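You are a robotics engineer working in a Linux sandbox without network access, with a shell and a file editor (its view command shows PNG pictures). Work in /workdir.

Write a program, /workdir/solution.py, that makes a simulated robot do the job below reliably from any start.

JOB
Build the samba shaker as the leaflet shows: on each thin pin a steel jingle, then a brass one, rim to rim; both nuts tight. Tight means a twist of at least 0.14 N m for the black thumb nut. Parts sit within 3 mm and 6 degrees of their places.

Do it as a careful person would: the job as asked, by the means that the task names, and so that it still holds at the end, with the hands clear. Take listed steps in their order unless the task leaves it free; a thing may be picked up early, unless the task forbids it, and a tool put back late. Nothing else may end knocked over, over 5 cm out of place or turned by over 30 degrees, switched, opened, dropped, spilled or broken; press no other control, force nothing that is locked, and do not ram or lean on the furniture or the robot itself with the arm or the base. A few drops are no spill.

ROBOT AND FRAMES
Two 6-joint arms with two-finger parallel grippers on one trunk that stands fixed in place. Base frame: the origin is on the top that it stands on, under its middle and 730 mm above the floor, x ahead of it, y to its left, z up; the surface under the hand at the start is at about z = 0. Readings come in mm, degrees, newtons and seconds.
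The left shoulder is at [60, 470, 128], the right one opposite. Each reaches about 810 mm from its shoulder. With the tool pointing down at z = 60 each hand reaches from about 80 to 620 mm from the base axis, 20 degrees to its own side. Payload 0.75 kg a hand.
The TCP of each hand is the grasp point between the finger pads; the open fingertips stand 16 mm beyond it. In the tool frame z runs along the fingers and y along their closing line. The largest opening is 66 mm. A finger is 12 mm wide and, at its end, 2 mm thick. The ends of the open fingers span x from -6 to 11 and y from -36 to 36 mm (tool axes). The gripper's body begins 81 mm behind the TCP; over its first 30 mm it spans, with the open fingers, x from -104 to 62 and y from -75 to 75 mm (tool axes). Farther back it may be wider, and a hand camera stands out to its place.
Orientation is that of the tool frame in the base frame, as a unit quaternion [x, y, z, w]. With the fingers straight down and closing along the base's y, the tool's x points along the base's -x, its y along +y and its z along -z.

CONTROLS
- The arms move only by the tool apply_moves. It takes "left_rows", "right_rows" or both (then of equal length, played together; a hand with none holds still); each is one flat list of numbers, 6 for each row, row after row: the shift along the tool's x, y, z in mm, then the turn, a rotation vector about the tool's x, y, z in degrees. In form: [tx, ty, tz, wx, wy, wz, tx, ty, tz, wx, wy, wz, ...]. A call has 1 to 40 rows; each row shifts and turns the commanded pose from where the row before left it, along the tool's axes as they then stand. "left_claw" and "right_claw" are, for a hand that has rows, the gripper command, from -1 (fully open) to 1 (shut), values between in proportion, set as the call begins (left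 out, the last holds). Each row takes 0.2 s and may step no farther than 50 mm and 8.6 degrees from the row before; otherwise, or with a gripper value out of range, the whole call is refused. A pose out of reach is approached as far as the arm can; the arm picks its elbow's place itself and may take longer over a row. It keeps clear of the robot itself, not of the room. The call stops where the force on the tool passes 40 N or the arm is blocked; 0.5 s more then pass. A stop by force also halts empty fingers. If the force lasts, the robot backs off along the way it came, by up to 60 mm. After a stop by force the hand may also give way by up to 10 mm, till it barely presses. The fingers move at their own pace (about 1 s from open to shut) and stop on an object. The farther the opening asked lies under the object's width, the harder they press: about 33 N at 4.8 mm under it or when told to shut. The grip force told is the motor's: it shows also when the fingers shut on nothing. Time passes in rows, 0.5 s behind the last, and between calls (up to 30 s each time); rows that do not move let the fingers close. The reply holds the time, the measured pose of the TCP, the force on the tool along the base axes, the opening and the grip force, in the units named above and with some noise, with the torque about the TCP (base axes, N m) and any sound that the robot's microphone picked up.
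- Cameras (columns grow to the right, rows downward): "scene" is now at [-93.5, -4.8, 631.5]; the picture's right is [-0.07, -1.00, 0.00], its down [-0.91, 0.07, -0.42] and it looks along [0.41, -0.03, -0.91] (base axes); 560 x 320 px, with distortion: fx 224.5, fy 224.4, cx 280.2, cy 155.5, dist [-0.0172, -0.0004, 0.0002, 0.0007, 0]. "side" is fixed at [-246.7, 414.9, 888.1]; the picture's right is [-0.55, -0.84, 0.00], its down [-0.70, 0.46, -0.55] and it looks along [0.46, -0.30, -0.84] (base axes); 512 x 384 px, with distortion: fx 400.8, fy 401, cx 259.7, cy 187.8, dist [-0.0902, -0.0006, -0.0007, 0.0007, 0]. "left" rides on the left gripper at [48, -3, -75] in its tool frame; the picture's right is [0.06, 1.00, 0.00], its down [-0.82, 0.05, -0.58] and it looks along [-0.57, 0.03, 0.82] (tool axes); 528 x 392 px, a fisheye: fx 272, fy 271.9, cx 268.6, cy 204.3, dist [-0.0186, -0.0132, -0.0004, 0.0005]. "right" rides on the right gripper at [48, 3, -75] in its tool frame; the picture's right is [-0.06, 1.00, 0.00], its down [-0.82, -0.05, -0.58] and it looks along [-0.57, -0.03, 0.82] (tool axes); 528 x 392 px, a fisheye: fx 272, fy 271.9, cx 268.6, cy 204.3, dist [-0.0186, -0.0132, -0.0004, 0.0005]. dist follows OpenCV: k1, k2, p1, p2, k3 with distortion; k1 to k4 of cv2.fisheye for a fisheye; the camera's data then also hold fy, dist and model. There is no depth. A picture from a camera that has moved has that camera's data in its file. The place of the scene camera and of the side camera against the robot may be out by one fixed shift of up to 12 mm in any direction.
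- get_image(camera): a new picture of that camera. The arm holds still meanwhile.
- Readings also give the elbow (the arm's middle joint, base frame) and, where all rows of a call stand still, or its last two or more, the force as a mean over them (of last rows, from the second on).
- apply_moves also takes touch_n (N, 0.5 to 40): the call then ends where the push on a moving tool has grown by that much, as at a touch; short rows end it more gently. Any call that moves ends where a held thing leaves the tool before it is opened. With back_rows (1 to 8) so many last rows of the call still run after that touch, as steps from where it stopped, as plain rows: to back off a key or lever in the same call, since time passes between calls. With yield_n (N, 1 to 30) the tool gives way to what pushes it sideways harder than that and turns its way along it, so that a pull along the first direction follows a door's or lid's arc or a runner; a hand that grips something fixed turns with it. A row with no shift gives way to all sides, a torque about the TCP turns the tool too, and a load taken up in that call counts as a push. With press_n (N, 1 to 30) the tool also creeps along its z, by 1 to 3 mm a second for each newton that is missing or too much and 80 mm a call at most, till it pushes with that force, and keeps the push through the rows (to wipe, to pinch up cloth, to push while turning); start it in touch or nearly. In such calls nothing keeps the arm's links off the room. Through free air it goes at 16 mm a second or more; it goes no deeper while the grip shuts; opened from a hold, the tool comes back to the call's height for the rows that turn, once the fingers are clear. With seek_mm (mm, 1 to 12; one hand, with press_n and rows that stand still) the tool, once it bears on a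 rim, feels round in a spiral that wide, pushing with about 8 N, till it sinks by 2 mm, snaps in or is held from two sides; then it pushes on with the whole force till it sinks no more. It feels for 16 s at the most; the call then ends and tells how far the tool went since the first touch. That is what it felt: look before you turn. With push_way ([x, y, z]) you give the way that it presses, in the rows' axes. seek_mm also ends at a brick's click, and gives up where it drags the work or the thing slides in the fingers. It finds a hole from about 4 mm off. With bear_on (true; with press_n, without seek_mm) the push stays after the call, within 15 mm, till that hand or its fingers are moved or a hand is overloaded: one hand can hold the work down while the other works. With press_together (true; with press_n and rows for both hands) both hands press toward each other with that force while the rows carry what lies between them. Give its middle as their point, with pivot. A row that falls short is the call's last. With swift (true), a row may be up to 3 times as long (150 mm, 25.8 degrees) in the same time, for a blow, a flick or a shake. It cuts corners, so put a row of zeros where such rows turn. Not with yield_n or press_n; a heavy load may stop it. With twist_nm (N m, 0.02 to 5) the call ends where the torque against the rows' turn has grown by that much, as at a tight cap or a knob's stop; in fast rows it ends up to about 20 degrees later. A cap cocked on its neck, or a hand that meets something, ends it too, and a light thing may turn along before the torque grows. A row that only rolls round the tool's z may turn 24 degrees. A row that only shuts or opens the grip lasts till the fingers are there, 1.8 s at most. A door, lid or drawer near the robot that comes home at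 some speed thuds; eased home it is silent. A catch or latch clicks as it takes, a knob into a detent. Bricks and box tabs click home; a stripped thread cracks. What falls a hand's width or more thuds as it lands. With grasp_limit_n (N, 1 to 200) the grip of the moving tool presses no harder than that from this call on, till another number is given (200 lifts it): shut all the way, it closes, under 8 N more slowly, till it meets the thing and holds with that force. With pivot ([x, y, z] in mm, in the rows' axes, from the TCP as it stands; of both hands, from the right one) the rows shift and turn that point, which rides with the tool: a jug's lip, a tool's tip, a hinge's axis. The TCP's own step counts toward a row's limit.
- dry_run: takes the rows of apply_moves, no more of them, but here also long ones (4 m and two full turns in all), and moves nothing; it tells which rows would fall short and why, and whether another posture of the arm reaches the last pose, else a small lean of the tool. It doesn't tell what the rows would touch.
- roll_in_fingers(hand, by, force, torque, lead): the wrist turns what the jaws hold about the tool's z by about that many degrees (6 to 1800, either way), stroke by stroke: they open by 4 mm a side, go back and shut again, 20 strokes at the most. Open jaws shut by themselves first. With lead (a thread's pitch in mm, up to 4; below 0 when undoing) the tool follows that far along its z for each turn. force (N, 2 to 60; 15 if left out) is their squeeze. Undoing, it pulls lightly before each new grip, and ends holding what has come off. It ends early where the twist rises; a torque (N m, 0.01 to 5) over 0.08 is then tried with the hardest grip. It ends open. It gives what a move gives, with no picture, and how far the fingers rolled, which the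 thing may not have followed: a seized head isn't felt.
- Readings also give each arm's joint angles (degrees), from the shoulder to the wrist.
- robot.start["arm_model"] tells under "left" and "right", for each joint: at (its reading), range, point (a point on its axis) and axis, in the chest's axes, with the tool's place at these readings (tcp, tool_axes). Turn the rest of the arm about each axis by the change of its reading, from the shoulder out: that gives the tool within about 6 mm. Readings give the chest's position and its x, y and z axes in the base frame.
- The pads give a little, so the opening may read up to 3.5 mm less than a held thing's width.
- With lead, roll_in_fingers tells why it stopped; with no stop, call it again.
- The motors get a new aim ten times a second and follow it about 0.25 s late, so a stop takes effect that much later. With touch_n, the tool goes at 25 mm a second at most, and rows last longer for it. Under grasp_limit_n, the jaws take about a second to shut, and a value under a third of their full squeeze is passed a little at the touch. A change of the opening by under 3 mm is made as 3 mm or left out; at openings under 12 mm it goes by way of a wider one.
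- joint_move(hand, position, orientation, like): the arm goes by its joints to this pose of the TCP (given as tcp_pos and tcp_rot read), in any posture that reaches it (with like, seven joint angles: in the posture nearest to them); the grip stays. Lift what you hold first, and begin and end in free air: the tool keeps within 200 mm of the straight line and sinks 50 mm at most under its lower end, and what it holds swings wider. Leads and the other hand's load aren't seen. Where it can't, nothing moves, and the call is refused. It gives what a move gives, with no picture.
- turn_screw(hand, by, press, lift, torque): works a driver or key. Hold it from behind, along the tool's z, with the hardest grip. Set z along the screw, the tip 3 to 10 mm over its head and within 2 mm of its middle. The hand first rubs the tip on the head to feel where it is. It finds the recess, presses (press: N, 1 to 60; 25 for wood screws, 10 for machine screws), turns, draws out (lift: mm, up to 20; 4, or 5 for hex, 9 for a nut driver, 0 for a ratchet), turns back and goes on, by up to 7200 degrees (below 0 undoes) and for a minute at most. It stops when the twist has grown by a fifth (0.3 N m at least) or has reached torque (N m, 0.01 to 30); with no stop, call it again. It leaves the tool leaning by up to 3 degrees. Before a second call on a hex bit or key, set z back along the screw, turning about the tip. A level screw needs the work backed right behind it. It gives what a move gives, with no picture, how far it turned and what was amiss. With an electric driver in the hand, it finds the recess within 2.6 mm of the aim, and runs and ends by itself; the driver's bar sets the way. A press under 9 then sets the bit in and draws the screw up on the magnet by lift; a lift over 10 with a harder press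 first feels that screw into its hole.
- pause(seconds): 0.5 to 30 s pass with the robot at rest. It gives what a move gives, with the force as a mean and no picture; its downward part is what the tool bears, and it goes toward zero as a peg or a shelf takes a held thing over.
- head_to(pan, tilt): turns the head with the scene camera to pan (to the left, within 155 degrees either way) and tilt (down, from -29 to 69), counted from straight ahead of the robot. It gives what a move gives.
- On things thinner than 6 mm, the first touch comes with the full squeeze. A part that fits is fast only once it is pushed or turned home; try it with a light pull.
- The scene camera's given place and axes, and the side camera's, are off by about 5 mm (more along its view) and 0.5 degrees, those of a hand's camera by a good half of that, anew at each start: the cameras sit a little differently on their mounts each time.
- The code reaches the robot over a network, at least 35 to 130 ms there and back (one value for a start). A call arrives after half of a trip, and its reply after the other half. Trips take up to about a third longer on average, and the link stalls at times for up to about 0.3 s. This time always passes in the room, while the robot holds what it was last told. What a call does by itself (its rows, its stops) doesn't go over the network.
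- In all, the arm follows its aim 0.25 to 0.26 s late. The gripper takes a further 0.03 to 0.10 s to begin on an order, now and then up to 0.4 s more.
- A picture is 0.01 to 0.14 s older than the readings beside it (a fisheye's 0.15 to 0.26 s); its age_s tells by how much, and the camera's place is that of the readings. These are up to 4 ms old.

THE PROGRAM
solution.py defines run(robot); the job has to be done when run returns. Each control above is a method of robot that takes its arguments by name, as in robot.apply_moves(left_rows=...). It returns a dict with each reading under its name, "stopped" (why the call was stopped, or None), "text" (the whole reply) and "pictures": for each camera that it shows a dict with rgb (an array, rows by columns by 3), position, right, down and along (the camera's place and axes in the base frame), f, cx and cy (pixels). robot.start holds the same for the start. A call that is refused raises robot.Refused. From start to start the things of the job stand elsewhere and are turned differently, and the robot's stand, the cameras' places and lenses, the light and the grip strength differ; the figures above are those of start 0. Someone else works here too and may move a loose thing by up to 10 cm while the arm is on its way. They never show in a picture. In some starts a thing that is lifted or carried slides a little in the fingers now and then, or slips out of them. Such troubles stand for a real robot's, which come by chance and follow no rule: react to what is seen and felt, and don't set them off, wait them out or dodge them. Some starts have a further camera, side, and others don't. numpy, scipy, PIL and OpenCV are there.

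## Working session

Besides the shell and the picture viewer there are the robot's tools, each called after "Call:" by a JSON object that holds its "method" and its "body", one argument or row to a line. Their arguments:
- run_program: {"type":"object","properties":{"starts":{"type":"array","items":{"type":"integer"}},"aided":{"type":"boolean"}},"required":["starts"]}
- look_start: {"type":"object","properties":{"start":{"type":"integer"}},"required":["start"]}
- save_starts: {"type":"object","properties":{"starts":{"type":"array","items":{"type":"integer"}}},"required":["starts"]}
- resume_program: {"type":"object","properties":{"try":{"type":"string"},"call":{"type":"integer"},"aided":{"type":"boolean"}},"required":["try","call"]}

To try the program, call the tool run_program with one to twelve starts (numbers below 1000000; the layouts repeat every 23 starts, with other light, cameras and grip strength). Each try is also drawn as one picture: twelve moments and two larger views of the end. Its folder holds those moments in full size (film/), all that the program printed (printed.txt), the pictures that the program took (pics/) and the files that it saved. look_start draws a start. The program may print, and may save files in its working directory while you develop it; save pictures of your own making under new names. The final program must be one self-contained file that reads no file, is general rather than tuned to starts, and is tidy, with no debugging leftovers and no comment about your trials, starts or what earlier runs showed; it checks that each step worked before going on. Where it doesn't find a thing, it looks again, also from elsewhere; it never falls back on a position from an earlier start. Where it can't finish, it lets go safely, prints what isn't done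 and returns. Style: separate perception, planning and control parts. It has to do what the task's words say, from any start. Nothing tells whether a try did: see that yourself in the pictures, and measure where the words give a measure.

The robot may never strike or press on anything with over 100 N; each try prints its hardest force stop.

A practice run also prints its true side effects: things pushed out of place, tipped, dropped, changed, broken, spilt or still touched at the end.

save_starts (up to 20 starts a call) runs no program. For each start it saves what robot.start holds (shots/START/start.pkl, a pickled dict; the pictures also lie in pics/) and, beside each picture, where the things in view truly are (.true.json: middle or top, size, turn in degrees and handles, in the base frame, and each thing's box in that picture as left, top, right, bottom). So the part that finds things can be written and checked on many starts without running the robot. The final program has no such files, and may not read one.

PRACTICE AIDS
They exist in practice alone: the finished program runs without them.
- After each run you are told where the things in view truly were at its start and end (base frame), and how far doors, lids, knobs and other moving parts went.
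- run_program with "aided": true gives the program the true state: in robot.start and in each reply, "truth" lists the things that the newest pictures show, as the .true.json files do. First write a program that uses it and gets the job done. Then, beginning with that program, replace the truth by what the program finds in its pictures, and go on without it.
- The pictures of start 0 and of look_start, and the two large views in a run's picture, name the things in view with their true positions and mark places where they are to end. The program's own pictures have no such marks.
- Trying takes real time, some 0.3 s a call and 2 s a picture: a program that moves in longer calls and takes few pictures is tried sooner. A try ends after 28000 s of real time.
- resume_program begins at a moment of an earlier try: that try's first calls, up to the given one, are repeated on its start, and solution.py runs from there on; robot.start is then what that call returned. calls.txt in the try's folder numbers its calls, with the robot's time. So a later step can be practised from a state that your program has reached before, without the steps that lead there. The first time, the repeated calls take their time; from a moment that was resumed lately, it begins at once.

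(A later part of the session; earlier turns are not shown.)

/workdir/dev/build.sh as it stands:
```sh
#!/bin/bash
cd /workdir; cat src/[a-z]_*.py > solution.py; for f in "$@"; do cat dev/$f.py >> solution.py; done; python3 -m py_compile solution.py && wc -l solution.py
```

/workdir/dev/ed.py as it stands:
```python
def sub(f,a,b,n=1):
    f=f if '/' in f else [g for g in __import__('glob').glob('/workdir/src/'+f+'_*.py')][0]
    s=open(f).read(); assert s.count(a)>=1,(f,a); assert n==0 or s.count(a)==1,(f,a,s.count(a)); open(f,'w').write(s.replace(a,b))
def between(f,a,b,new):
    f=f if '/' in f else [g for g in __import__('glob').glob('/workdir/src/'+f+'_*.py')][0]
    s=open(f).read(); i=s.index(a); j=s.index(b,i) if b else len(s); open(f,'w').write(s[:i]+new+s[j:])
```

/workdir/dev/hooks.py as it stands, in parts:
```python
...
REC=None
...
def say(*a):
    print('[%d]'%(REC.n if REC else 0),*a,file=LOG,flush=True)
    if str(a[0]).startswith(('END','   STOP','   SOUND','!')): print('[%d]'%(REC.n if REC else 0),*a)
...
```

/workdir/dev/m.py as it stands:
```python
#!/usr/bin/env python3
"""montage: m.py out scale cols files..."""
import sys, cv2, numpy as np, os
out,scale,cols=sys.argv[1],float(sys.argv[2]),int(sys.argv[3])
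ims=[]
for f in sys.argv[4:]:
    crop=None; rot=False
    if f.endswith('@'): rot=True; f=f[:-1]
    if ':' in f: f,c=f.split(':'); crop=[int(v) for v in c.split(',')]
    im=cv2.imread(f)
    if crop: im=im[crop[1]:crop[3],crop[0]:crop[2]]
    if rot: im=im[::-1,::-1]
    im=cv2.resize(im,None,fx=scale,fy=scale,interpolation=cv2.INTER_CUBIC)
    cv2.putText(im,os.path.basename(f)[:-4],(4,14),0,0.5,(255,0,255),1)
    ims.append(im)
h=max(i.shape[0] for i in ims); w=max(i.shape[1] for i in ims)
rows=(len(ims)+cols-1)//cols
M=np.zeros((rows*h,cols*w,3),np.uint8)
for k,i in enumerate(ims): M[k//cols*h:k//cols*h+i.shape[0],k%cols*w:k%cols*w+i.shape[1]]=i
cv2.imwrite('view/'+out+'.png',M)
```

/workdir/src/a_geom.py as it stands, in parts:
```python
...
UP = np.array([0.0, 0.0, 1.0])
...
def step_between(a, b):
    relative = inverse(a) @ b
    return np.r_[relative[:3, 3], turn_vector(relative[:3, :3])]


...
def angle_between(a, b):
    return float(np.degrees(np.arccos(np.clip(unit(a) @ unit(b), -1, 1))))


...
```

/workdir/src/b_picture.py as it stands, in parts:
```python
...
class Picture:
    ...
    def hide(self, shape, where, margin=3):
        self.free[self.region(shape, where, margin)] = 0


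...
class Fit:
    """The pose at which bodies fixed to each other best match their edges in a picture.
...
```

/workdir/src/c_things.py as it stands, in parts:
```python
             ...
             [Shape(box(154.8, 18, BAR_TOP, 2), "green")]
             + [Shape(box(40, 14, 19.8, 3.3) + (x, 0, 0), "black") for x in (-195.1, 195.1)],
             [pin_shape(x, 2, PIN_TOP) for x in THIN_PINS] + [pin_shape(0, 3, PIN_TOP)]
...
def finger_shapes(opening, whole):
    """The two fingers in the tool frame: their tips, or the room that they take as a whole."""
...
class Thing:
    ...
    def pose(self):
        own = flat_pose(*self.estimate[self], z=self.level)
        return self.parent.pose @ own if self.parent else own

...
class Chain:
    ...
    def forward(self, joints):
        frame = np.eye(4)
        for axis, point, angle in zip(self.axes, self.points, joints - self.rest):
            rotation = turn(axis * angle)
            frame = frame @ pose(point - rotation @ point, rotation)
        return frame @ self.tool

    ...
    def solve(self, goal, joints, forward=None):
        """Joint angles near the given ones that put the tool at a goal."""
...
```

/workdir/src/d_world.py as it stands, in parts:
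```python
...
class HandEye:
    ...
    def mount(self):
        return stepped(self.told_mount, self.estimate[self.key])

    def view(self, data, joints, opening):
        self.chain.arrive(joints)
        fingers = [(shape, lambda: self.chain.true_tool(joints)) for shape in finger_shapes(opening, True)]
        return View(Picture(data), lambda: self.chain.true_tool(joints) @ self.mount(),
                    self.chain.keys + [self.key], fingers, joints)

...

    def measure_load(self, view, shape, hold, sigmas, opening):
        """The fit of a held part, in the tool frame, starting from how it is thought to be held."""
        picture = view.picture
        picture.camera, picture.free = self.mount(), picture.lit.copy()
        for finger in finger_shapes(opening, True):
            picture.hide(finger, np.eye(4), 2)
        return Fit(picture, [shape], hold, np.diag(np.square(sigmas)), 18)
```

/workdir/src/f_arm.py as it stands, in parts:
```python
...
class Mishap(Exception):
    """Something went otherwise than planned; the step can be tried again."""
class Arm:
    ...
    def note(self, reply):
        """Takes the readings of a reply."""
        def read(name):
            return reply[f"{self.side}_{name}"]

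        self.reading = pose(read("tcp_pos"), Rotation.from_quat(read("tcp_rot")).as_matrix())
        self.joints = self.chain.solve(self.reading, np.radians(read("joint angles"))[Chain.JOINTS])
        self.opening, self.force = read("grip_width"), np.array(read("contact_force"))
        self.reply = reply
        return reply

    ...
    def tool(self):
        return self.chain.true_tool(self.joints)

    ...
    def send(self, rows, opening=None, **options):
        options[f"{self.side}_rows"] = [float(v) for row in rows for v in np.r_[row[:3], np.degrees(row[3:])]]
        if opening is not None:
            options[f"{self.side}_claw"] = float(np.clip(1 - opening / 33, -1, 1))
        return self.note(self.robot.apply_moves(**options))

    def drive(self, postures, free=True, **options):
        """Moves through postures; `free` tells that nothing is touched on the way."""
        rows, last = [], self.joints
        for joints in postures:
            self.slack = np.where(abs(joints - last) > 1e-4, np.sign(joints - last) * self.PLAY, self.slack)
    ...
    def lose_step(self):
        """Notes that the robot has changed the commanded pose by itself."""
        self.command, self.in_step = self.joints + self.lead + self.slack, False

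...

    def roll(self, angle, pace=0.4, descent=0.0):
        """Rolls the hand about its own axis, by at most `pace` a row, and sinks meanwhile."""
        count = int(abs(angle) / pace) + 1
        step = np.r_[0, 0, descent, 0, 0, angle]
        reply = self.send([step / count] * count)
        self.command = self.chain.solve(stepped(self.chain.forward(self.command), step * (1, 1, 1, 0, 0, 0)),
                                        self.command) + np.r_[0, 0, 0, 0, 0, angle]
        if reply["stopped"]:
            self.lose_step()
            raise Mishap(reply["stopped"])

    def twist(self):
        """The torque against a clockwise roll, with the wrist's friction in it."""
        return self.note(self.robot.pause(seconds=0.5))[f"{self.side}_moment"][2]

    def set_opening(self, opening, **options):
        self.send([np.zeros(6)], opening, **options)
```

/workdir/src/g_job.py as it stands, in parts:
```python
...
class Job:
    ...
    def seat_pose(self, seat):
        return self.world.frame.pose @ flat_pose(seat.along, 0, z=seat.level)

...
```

```bash
cd /workdir && ls runs/016_start0/*.pkl | tr '\n' ' '; cat > dev/x1.py <<'E'
def experiment(job):
    W=job.world; seat=job.seats[12]
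    holder,arm=job.arms
    def rel(): s=step_between(job.seat_pose(seat),arm.tool); return np.round(s[:3],1).tolist(), 'tilt %.1f'%angle_between(-arm.tool[:3,2],UP),'F',arm.force,'M',arm.reply[arm.side+'_moment'],'roll %.1f cmd %.1f'%tuple(np.degrees([arm.joints[5],arm.command[5]])),'open',arm.opening,arm.reply[arm.side+'_gripper_force'],'t',REC.t
    def truth():
        m=arm.twist(); r=job.robot.get_image(camera=arm.side)
        tt=r['truth']; tt=tt['things'] if isinstance(tt,dict) else tt
        say('      truth',[(t['name'].split()[-1],t['centre'],t['yaw'],t['tilt']) for t in tt if 'nut' in t['name'] and t['centre'][2]>30 or 'frame' in t['name']], 'M',m,'holder',r['left_tcp_pos'] if 'left_tcp_pos' in r else arm.reply['left_tcp_pos'],arm.reply['left_contact_force'])
        return m
    say('lead',np.degrees(arm.lead).round(2).tolist(),np.degrees(arm.slack).round(2).tolist())
    arm.set_opening(0,grasp_limit_n=200); say('shut',*rel()); truth()
    r=arm.send([np.r_[0,0,0,0,0,np.radians(4)]]*40,twist_nm=0.08); arm.lose_step(); say('turned',*rel()); truth()
    for j in range(16):
        arm.roll(np.radians(2 if j<10 else 4),0.02); say('turned',*rel()); truth()
    arm.set_opening(32); say('open',*rel()); truth()
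E
echo /workdir/runs/016_start0/ck759.pkl > dev/resume.txt; dev/build.sh hooks x1
```

```text
runs/016_start0/ck666.pkl runs/016_start0/ck695.pkl runs/016_start0/ck717.pkl runs/016_start0/ck723.pkl runs/016_start0/ck729.pkl runs/016_start0/ck735.pkl runs/016_start0/ck741.pkl runs/016_start0/ck747.pkl runs/016_start0/ck753.pkl runs/016_start0/ck759.pkl runs/016_start0/log.pkl 1587 solution.py
```

Call:
{"method": "resume_program", "body": {
  "try": "016_start0",
  "call": 759,
  "aided": true
}}

```text
start 0: the program ran to its end; ended at 947 s after 57 calls; force stops 0; side effects: shaker frame is still touched; picture: runs/017_start0/film.png
truly, at the start (base frame, mm): green shaker frame middle [161.0, 28.0, 32.0], turned -89.0 degrees; steel jingle middle [250.0, 341.0, 28.0], turned -82.0 degrees; steel jingle middle [328.0, 352.0, 28.0], turned -82.0 degrees; steel jingle middle [262.0, 264.0, 28.0], turned -82.0 degrees; steel jingle middle [339.0, 275.0, 28.0], turned -82.0 degrees; brass jingle middle [232.0, -213.0, 23.0], turned -89.0 degrees; brass jingle middle [310.0, -211.0, 23.0], turned -89.0 degrees; brass jingle middle [234.0, -291.0, 23.0], turned -89.0 degrees; brass jingle middle [312.0, -289.0, 23.0], turned -89.0 degrees; red spacer middle [97.0, 279.0, 15.0], turned -53.0 degrees; red spacer middle [340.0, 80.0, 15.0], turned 118.0 degrees; red spacer middle [294.0, -365.0, 15.0], turned 46.0 degrees; yellow top rail middle [286.0, 45.0, 5.0], turned -86.0 degrees; black thumb nut middle [163.0, -361.0, 10.0], turned -109.0 degrees; black thumb nut middle [70.0, 40.0, 10.0], turned -79.0 degrees; shaker leaflet middle [495.0, -55.0, 133.0], turned -92.0 degrees
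truly, at the end (base frame, mm): green shaker frame middle [156.0, 24.0, 32.0], turned -89.0 degrees; brass jingle middle [154.0, 65.0, 23.0], turned -50.0 degrees; brass jingle middle [153.0, 120.0, 23.0], turned -40.0 degrees; brass jingle middle [158.0, -70.0, 23.0], turned 0.0 degrees; brass jingle middle [156.0, -16.0, 23.0], turned 12.0 degrees; yellow top rail middle [157.0, 23.0, 47.0], turned -89.0 degrees; black thumb nut middle [159.0, -111.0, 61.0], turned -102.0 degrees; black thumb nut middle [70.0, 40.0, 10.0], turned -79.0 degrees; jingle peg board middle [293.0, 310.0, 16.0], turned -82.0 degrees; jingle peg board middle [270.0, -253.0, 16.0], turned -88.0 degrees; shaker leaflet middle [495.0, -55.0, 133.0], turned -92.0 degrees
[763]    STOPPED apply_moves stopped in row 20 (right hand): the torque grew by the amount asked; the commanded pose is now the measured one
[816] END robot t 947 real 181 cpu 1
```

```bash
cd /workdir && cat runs/$(ls runs | tail -1)/log.txt | cut -c1-220
```

```text
[759] lead [0.0, -0.52, -0.77, -0.11, -0.05, -0.03] [-0.28, 0.5, 0.45, 0.15, -0.15, 0.35]
[760]    opening 0 -> 20.5
[760] shut [-2.4, 0.2, 20.5] tilt 0.4 F [ 0.3 -1.5  0.6] M [0.2, 0.07, 0.0] roll -151.2 cmd -151.1 open 20.5 33.3 t 898.3
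[762]       truth [('frame', [157.0, 25.0, 32.0], -88.0, 0), ('nut', [162.0, -110.0, 61.0], -1.0, 0)] M 0.03 holder [145.9, 212.9, 20.4] [-0.1, -2.1, 1.3]
[763]    STOPPED apply_moves stopped in row 20 (right hand): the torque grew by the amount asked; the commanded pose is now the measured one
[763]    TEXT ["right joints allow a turn about the tool's z of: [250.0, -90.0]", 'stopped in row 20 (right hand): the torque grew by the amount asked; the commanded pose is now the measured one']
[763] turned [-0.2, -0.2, 20.4] tilt 0.1 F [ 0.6  1.5 -0.1] M [0.08, 0.08, -0.12] roll -76.7 cmd -76.3 open 20.5 33.0 t 907.9
[765]       truth [('frame', [158.0, 24.0, 32.0], -88.0, 0), ('nut', [162.0, -111.0, 61.0], -75.0, 0)] M -0.08 holder [146.4, 212.1, 20.8] [1.2, -1.2, 0.3]
[766] turned [-0.3, -0.1, 20.3] tilt 0.2 F [ 0.5 -0.2  1.4] M [0.14, -0.13, 0.22] roll -76.1 cmd -74.3 open 20.5 32.9 t 910.0
[768]       truth [('frame', [157.0, 24.0, 32.0], -88.0, 0), ('nut', [162.0, -111.0, 61.0], -76.0, 0)] M 0.16 holder [146.4, 212.1, 20.8] [1.5, -0.3, -0.2]
[769] turned [-0.3, 0.0, 20.2] tilt 0.2 F [-0.6 -1.7  0.6] M [0.14, -0.16, 0.23] roll -74.3 cmd -72.3 open 20.5 32.9 t 912.1
[771]       truth [('frame', [157.0, 24.0, 32.0], -88.0, 0), ('nut', [162.0, -111.0, 61.0], -78.0, 0)] M 0.12 holder [146.4, 212.1, 20.8] [0.7, -1.4, 0.0]
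[772] turned [-0.2, 0.1, 20.2] tilt 0.3 F [-0.2  0.2  0.9] M [-0.08, -0.12, 0.26] roll -72.3 cmd -70.3 open 20.5 32.7 t 914.2
[774]       truth [('frame', [157.0, 24.0, 32.0], -88.0, 0), ('nut', [162.0, -111.0, 61.0], -80.0, 0)] M 0.2 holder [146.4, 212.1, 20.8] [1.7, -1.4, 0.1]
[775] turned [-0.2, 0.2, 20.2] tilt 0.1 F [-0.4 -1.7  0.1] M [0.17, -0.14, 0.25] roll -70.1 cmd -68.3 open 20.5 33.3 t 916.4
[777]       truth [('frame', [157.0, 24.0, 32.0], -88.0, 0), ('nut', [162.0, -111.0, 61.0], -82.0, 0)] M 0.22 holder [146.4, 212.1, 20.8] [1.3, -1.6, 0.2]
[778] turned [-0.1, 0.2, 20.3] tilt 0.2 F [-0.8 -2.   0.1] M [0.2, -0.11, 0.29] roll -68.3 cmd -66.3 open 20.5 32.8 t 918.5
[780]       truth [('frame', [157.0, 24.0, 32.0], -88.0, 0), ('nut', [161.0, -111.0, 61.0], -84.0, 0)] M 0.2 holder [146.4, 212.1, 20.8] [1.1, -1.4, -0.2]
[781] turned [0.1, 0.2, 20.2] tilt 0.2 F [ 0.4 -0.2  2.4] M [-0.16, -0.01, 0.32] roll -66.5 cmd -64.3 open 20.5 32.7 t 920.5
[783]       truth [('frame', [157.0, 24.0, 32.0], -88.0, 0), ('nut', [161.0, -111.0, 61.0], -86.0, 0)] M 0.22 holder [146.4, 212.2, 20.8] [1.9, -2.1, -0.5]
[784] turned [0.2, 0.5, 20.1] tilt 0.3 F [-0.5 -0.2  0.2] M [0.1, -0.13, 0.29] roll -64.7 cmd -62.3 open 20.5 32.9 t 922.6
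[786]       truth [('frame', [157.0, 24.0, 32.0], -88.0, 0), ('nut', [161.0, -111.0, 61.0], -87.0, 0)] M 0.21 holder [146.4, 212.2, 20.8] [2.0, -1.8, -0.4]
[787] turned [0.2, 0.5, 20.1] tilt 0.3 F [-0.3 -0.4 -0.1] M [0.11, -0.07, 0.31] roll -62.5 cmd -60.3 open 20.5 33.1 t 924.7
[789]       truth [('frame', [157.0, 24.0, 32.0], -88.0, 0), ('nut', [161.0, -111.0, 61.0], -89.0, 0)] M 0.19 holder [146.4, 212.2, 20.8] [0.8, -0.5, -1.5]
[790] turned [0.2, 0.5, 20.1] tilt 0.3 F [ 1.  -0.9 -0.2] M [0.13, -0.09, 0.34] roll -60.7 cmd -58.3 open 20.5 32.3 t 926.8
[792]       truth [('frame', [157.0, 24.0, 32.0], -88.0, 0), ('nut', [161.0, -111.0, 61.0], -91.0, 0)] M 0.19 holder [146.4, 212.2, 20.8] [-0.3, -1.8, -0.5]
[793] turned [0.3, 0.6, 20.1] tilt 0.2 F [0.2 1.7 0.1] M [0.02, -0.03, 0.37] roll -58.7 cmd -56.3 open 20.5 33.3 t 929.0
[795]       truth [('frame', [157.0, 24.0, 32.0], -88.0, 0), ('nut', [161.0, -111.0, 61.0], -92.0, 0)] M 0.25 holder [146.4, 212.2, 20.8] [0.9, -0.7, -1.9]
[796] turned [0.4, 0.6, 20.1] tilt 0.3 F [-0.2  2.8  2.9] M [-0.2, 0.01, 0.4] roll -54.8 cmd -52.3 open 20.5 33.3 t 931.5
[798]       truth [('frame', [157.0, 24.0, 32.0], -88.0, 0), ('nut', [161.0, -111.0, 61.0], -95.0, 0)] M 0.26 holder [146.4, 212.3, 20.8] [1.2, -1.2, -0.8]
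[799] turned [0.2, 0.8, 20.1] tilt 0.2 F [-0.4 -1.8 -0.4] M [0.13, -0.11, 0.42] roll -50.6 cmd -48.3 open 20.5 33.3 t 934.0
[801]       truth [('frame', [157.0, 24.0, 32.0], -88.0, 0), ('nut', [160.0, -111.0, 61.0], -98.0, 0)] M 0.27 holder [146.5, 212.3, 20.8] [0.6, -2.1, -1.1]
[802] turned [0.5, 1.2, 20.1] tilt 0.2 F [1.  1.3 3.9] M [-0.06, -0.02, 0.42] roll -46.7 cmd -44.3 open 20.5 33.4 t 936.5
[804]       truth [('frame', [156.0, 24.0, 32.0], -88.0, 0), ('nut', [160.0, -111.0, 61.0], -100.0, 0)] M 0.24 holder [146.5, 212.3, 20.8] [0.6, -0.7, -0.7]
[805] turned [0.3, 1.3, 20.1] tilt 0.2 F [0.3 0.1 2.9] M [-0.14, -0.05, 0.36] roll -42.6 cmd -40.3 open 20.8 32.8 t 939.0
[807]       truth [('frame', [156.0, 24.0, 32.0], -89.0, 0), ('nut', [160.0, -111.0, 61.0], -101.0, 0)] M 0.22 holder [146.5, 212.3, 20.8] [1.5, -1.2, -1.4]
[808] turned [0.6, 1.3, 20.1] tilt 0.2 F [ 0.  -0.5 -0.4] M [0.07, -0.06, 0.36] roll -38.5 cmd -36.3 open 20.8 33.6 t 941.4
[810]       truth [('frame', [156.0, 24.0, 32.0], -89.0, 0), ('nut', [159.0, -111.0, 61.0], -101.0, 0)] M 0.26 holder [146.5, 212.4, 20.8] [0.1, -1.2, -1.4]
[811] turned [0.3, 1.5, 20.1] tilt 0.2 F [ 0.3 -0.5  1.8] M [-0.12, -0.02, 0.29] roll -34.4 cmd -32.3 open 20.8 32.7 t 943.9
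[813]       truth [('frame', [156.0, 24.0, 32.0], -89.0, 0), ('nut', [159.0, -111.0, 61.0], -102.0, 0)] M 0.25 holder [146.5, 212.4, 20.8] [0.2, -0.2, -1.3]
[814]    opening 32 -> 31.7
[814] open [0.2, 0.7, 20.1] tilt 0.1 F [ 1.2 -1.  -0.5] M [0.07, 0.05, 0.05] roll -33.2 cmd -32.3 open 31.7 0.1 t 946.0
[816]       truth [('frame', [156.0, 24.0, 32.0], -89.0, 0), ('nut', [159.0, -111.0, 61.0], -102.0, 0)] M 0.06 holder [146.4, 212.4, 20.8] [-0.1, -0.8, -0.9]
[816] END robot t 947 real 181 cpu 1
```

```bash
cd /workdir && R=runs/016_start0; C=250,150,550,400; python3 dev/m.py m1 1.6 3 $R/v0680.jpg:$C $R/v0683.jpg:$C $R/v0688.jpg:$C $R/v0695.jpg:$C $R/v0710.jpg:$C $R/v0713.jpg:$C
```

```text
(no output)
```

View /workdir/view/m1.png

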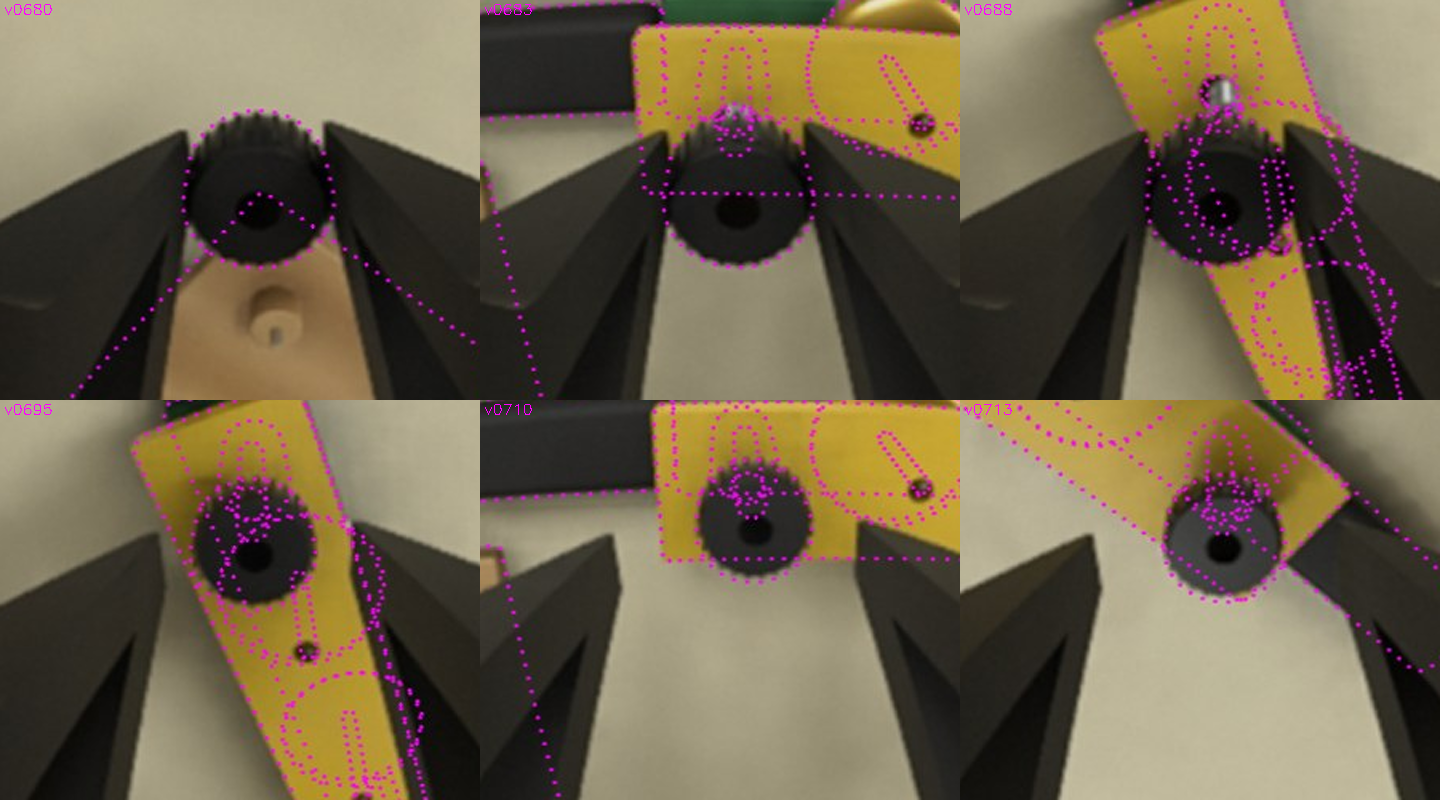

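```bash
cd /workdir && cp -r src src_bak1 && python3 - <<'E'
exec(open('dev/ed.py').read())
between('f','''    def roll(self''','''    def set_opening(self''','''    def roll(self, angle, pace=0.4, descent=0.0, **options):
        """Rolls the hand about its own axis, by at most `pace` a row; tells whether a twist stopped it."""
        count = int(abs(angle) / pace) + 1
        reply = self.send([np.r_[0, 0, descent, 0, 0, angle] / count] * count, **options)
        lower = self.chain.forward(self.command) @ pose(UP * descent)
        self.command = self.chain.solve(lower, self.command) + np.r_[0, 0, 0, 0, 0, angle]
        if reply["stopped"]:
            self.lose_step()
            if "torque" not in reply["stopped"]:
                raise Mishap(reply["stopped"])
        return bool(reply["stopped"])

    def grips(self, width):
        """Whether the shut fingers stand apart as they do on a thing of that width."""
        return abs(self.opening - width + 1.5) < 3.5

''')
sub('f','''        self.opening, self.force = read("grip_width"), np.array(read("contact_force"))
''','''        self.opening, self.force, self.twist = read("grip_width"), np.array(read("contact_force")), read("moment")[2]
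''')
sub('f','''        return self.note(self.robot.apply_moves(**options))
''','''        try:
            return self.note(self.robot.apply_moves(**options))
        except self.robot.Refused as refusal:
            self.lose_step()
            raise Mishap(refusal) from None
''')
sub('c','''PEGS = ''','''HANDLE_MIDDLE, PITCH = 195.0, 1.0
PEGS = ''')
sub('c','for x in (-195.1, 195.1)]','for x in (-HANDLE_MIDDLE, HANDLE_MIDDLE)]')
between('d','''    def measure_load(self''','''        return Fit(picture, [shape], hold, np.diag(np.square(sigmas)), 18)''','''    def measure_load(self, view, shape, hold, opening):
        """How a part lies in the tool frame: near where it was held, unless it has clearly slid."""
        picture = view.picture
        picture.camera, picture.free = self.mount(), picture.lit.copy()
        for finger in finger_shapes(opening, True):
            picture.hide(finger, np.eye(4), 2)
        near, far = (Fit(picture, [shape], hold, np.diag(np.square(sigmas)), 18)
                     for sigmas in ((1, 0.5, 0.5, 0.01, 0.015, 0.01), (4, 1, 4, 0.04, 0.15, 0.04)))
        self.last_hold = near, far
        if far.support > max(0.6, near.support + 0.2):
            return far.pose
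        return near.pose if near.support > 0.6 else hold
''')
sub('d','''        return Fit(picture, [shape], hold, np.diag(np.square(sigmas)), 18)''','')
E
tail -5 src/d_world.py; cat dev/ed.py
```

```text
        self.last_hold = near, far
        if far.support > max(0.6, near.support + 0.2):
            return far.pose
        return near.pose if near.support > 0.6 else hold

def sub(f,a,b,n=1):
    f=f if '/' in f else [g for g in __import__('glob').glob('/workdir/src/'+f+'_*.py')][0]
    s=open(f).read(); assert s.count(a)>=1,(f,a); assert n==0 or s.count(a)==1,(f,a,s.count(a)); open(f,'w').write(s.replace(a,b))
def between(f,a,b,new):
    f=f if '/' in f else [g for g in __import__('glob').glob('/workdir/src/'+f+'_*.py')][0]
    s=open(f).read(); i=s.index(a); j=s.index(b,i) if b else len(s); open(f,'w').write(s[:i]+new+s[j:])
```

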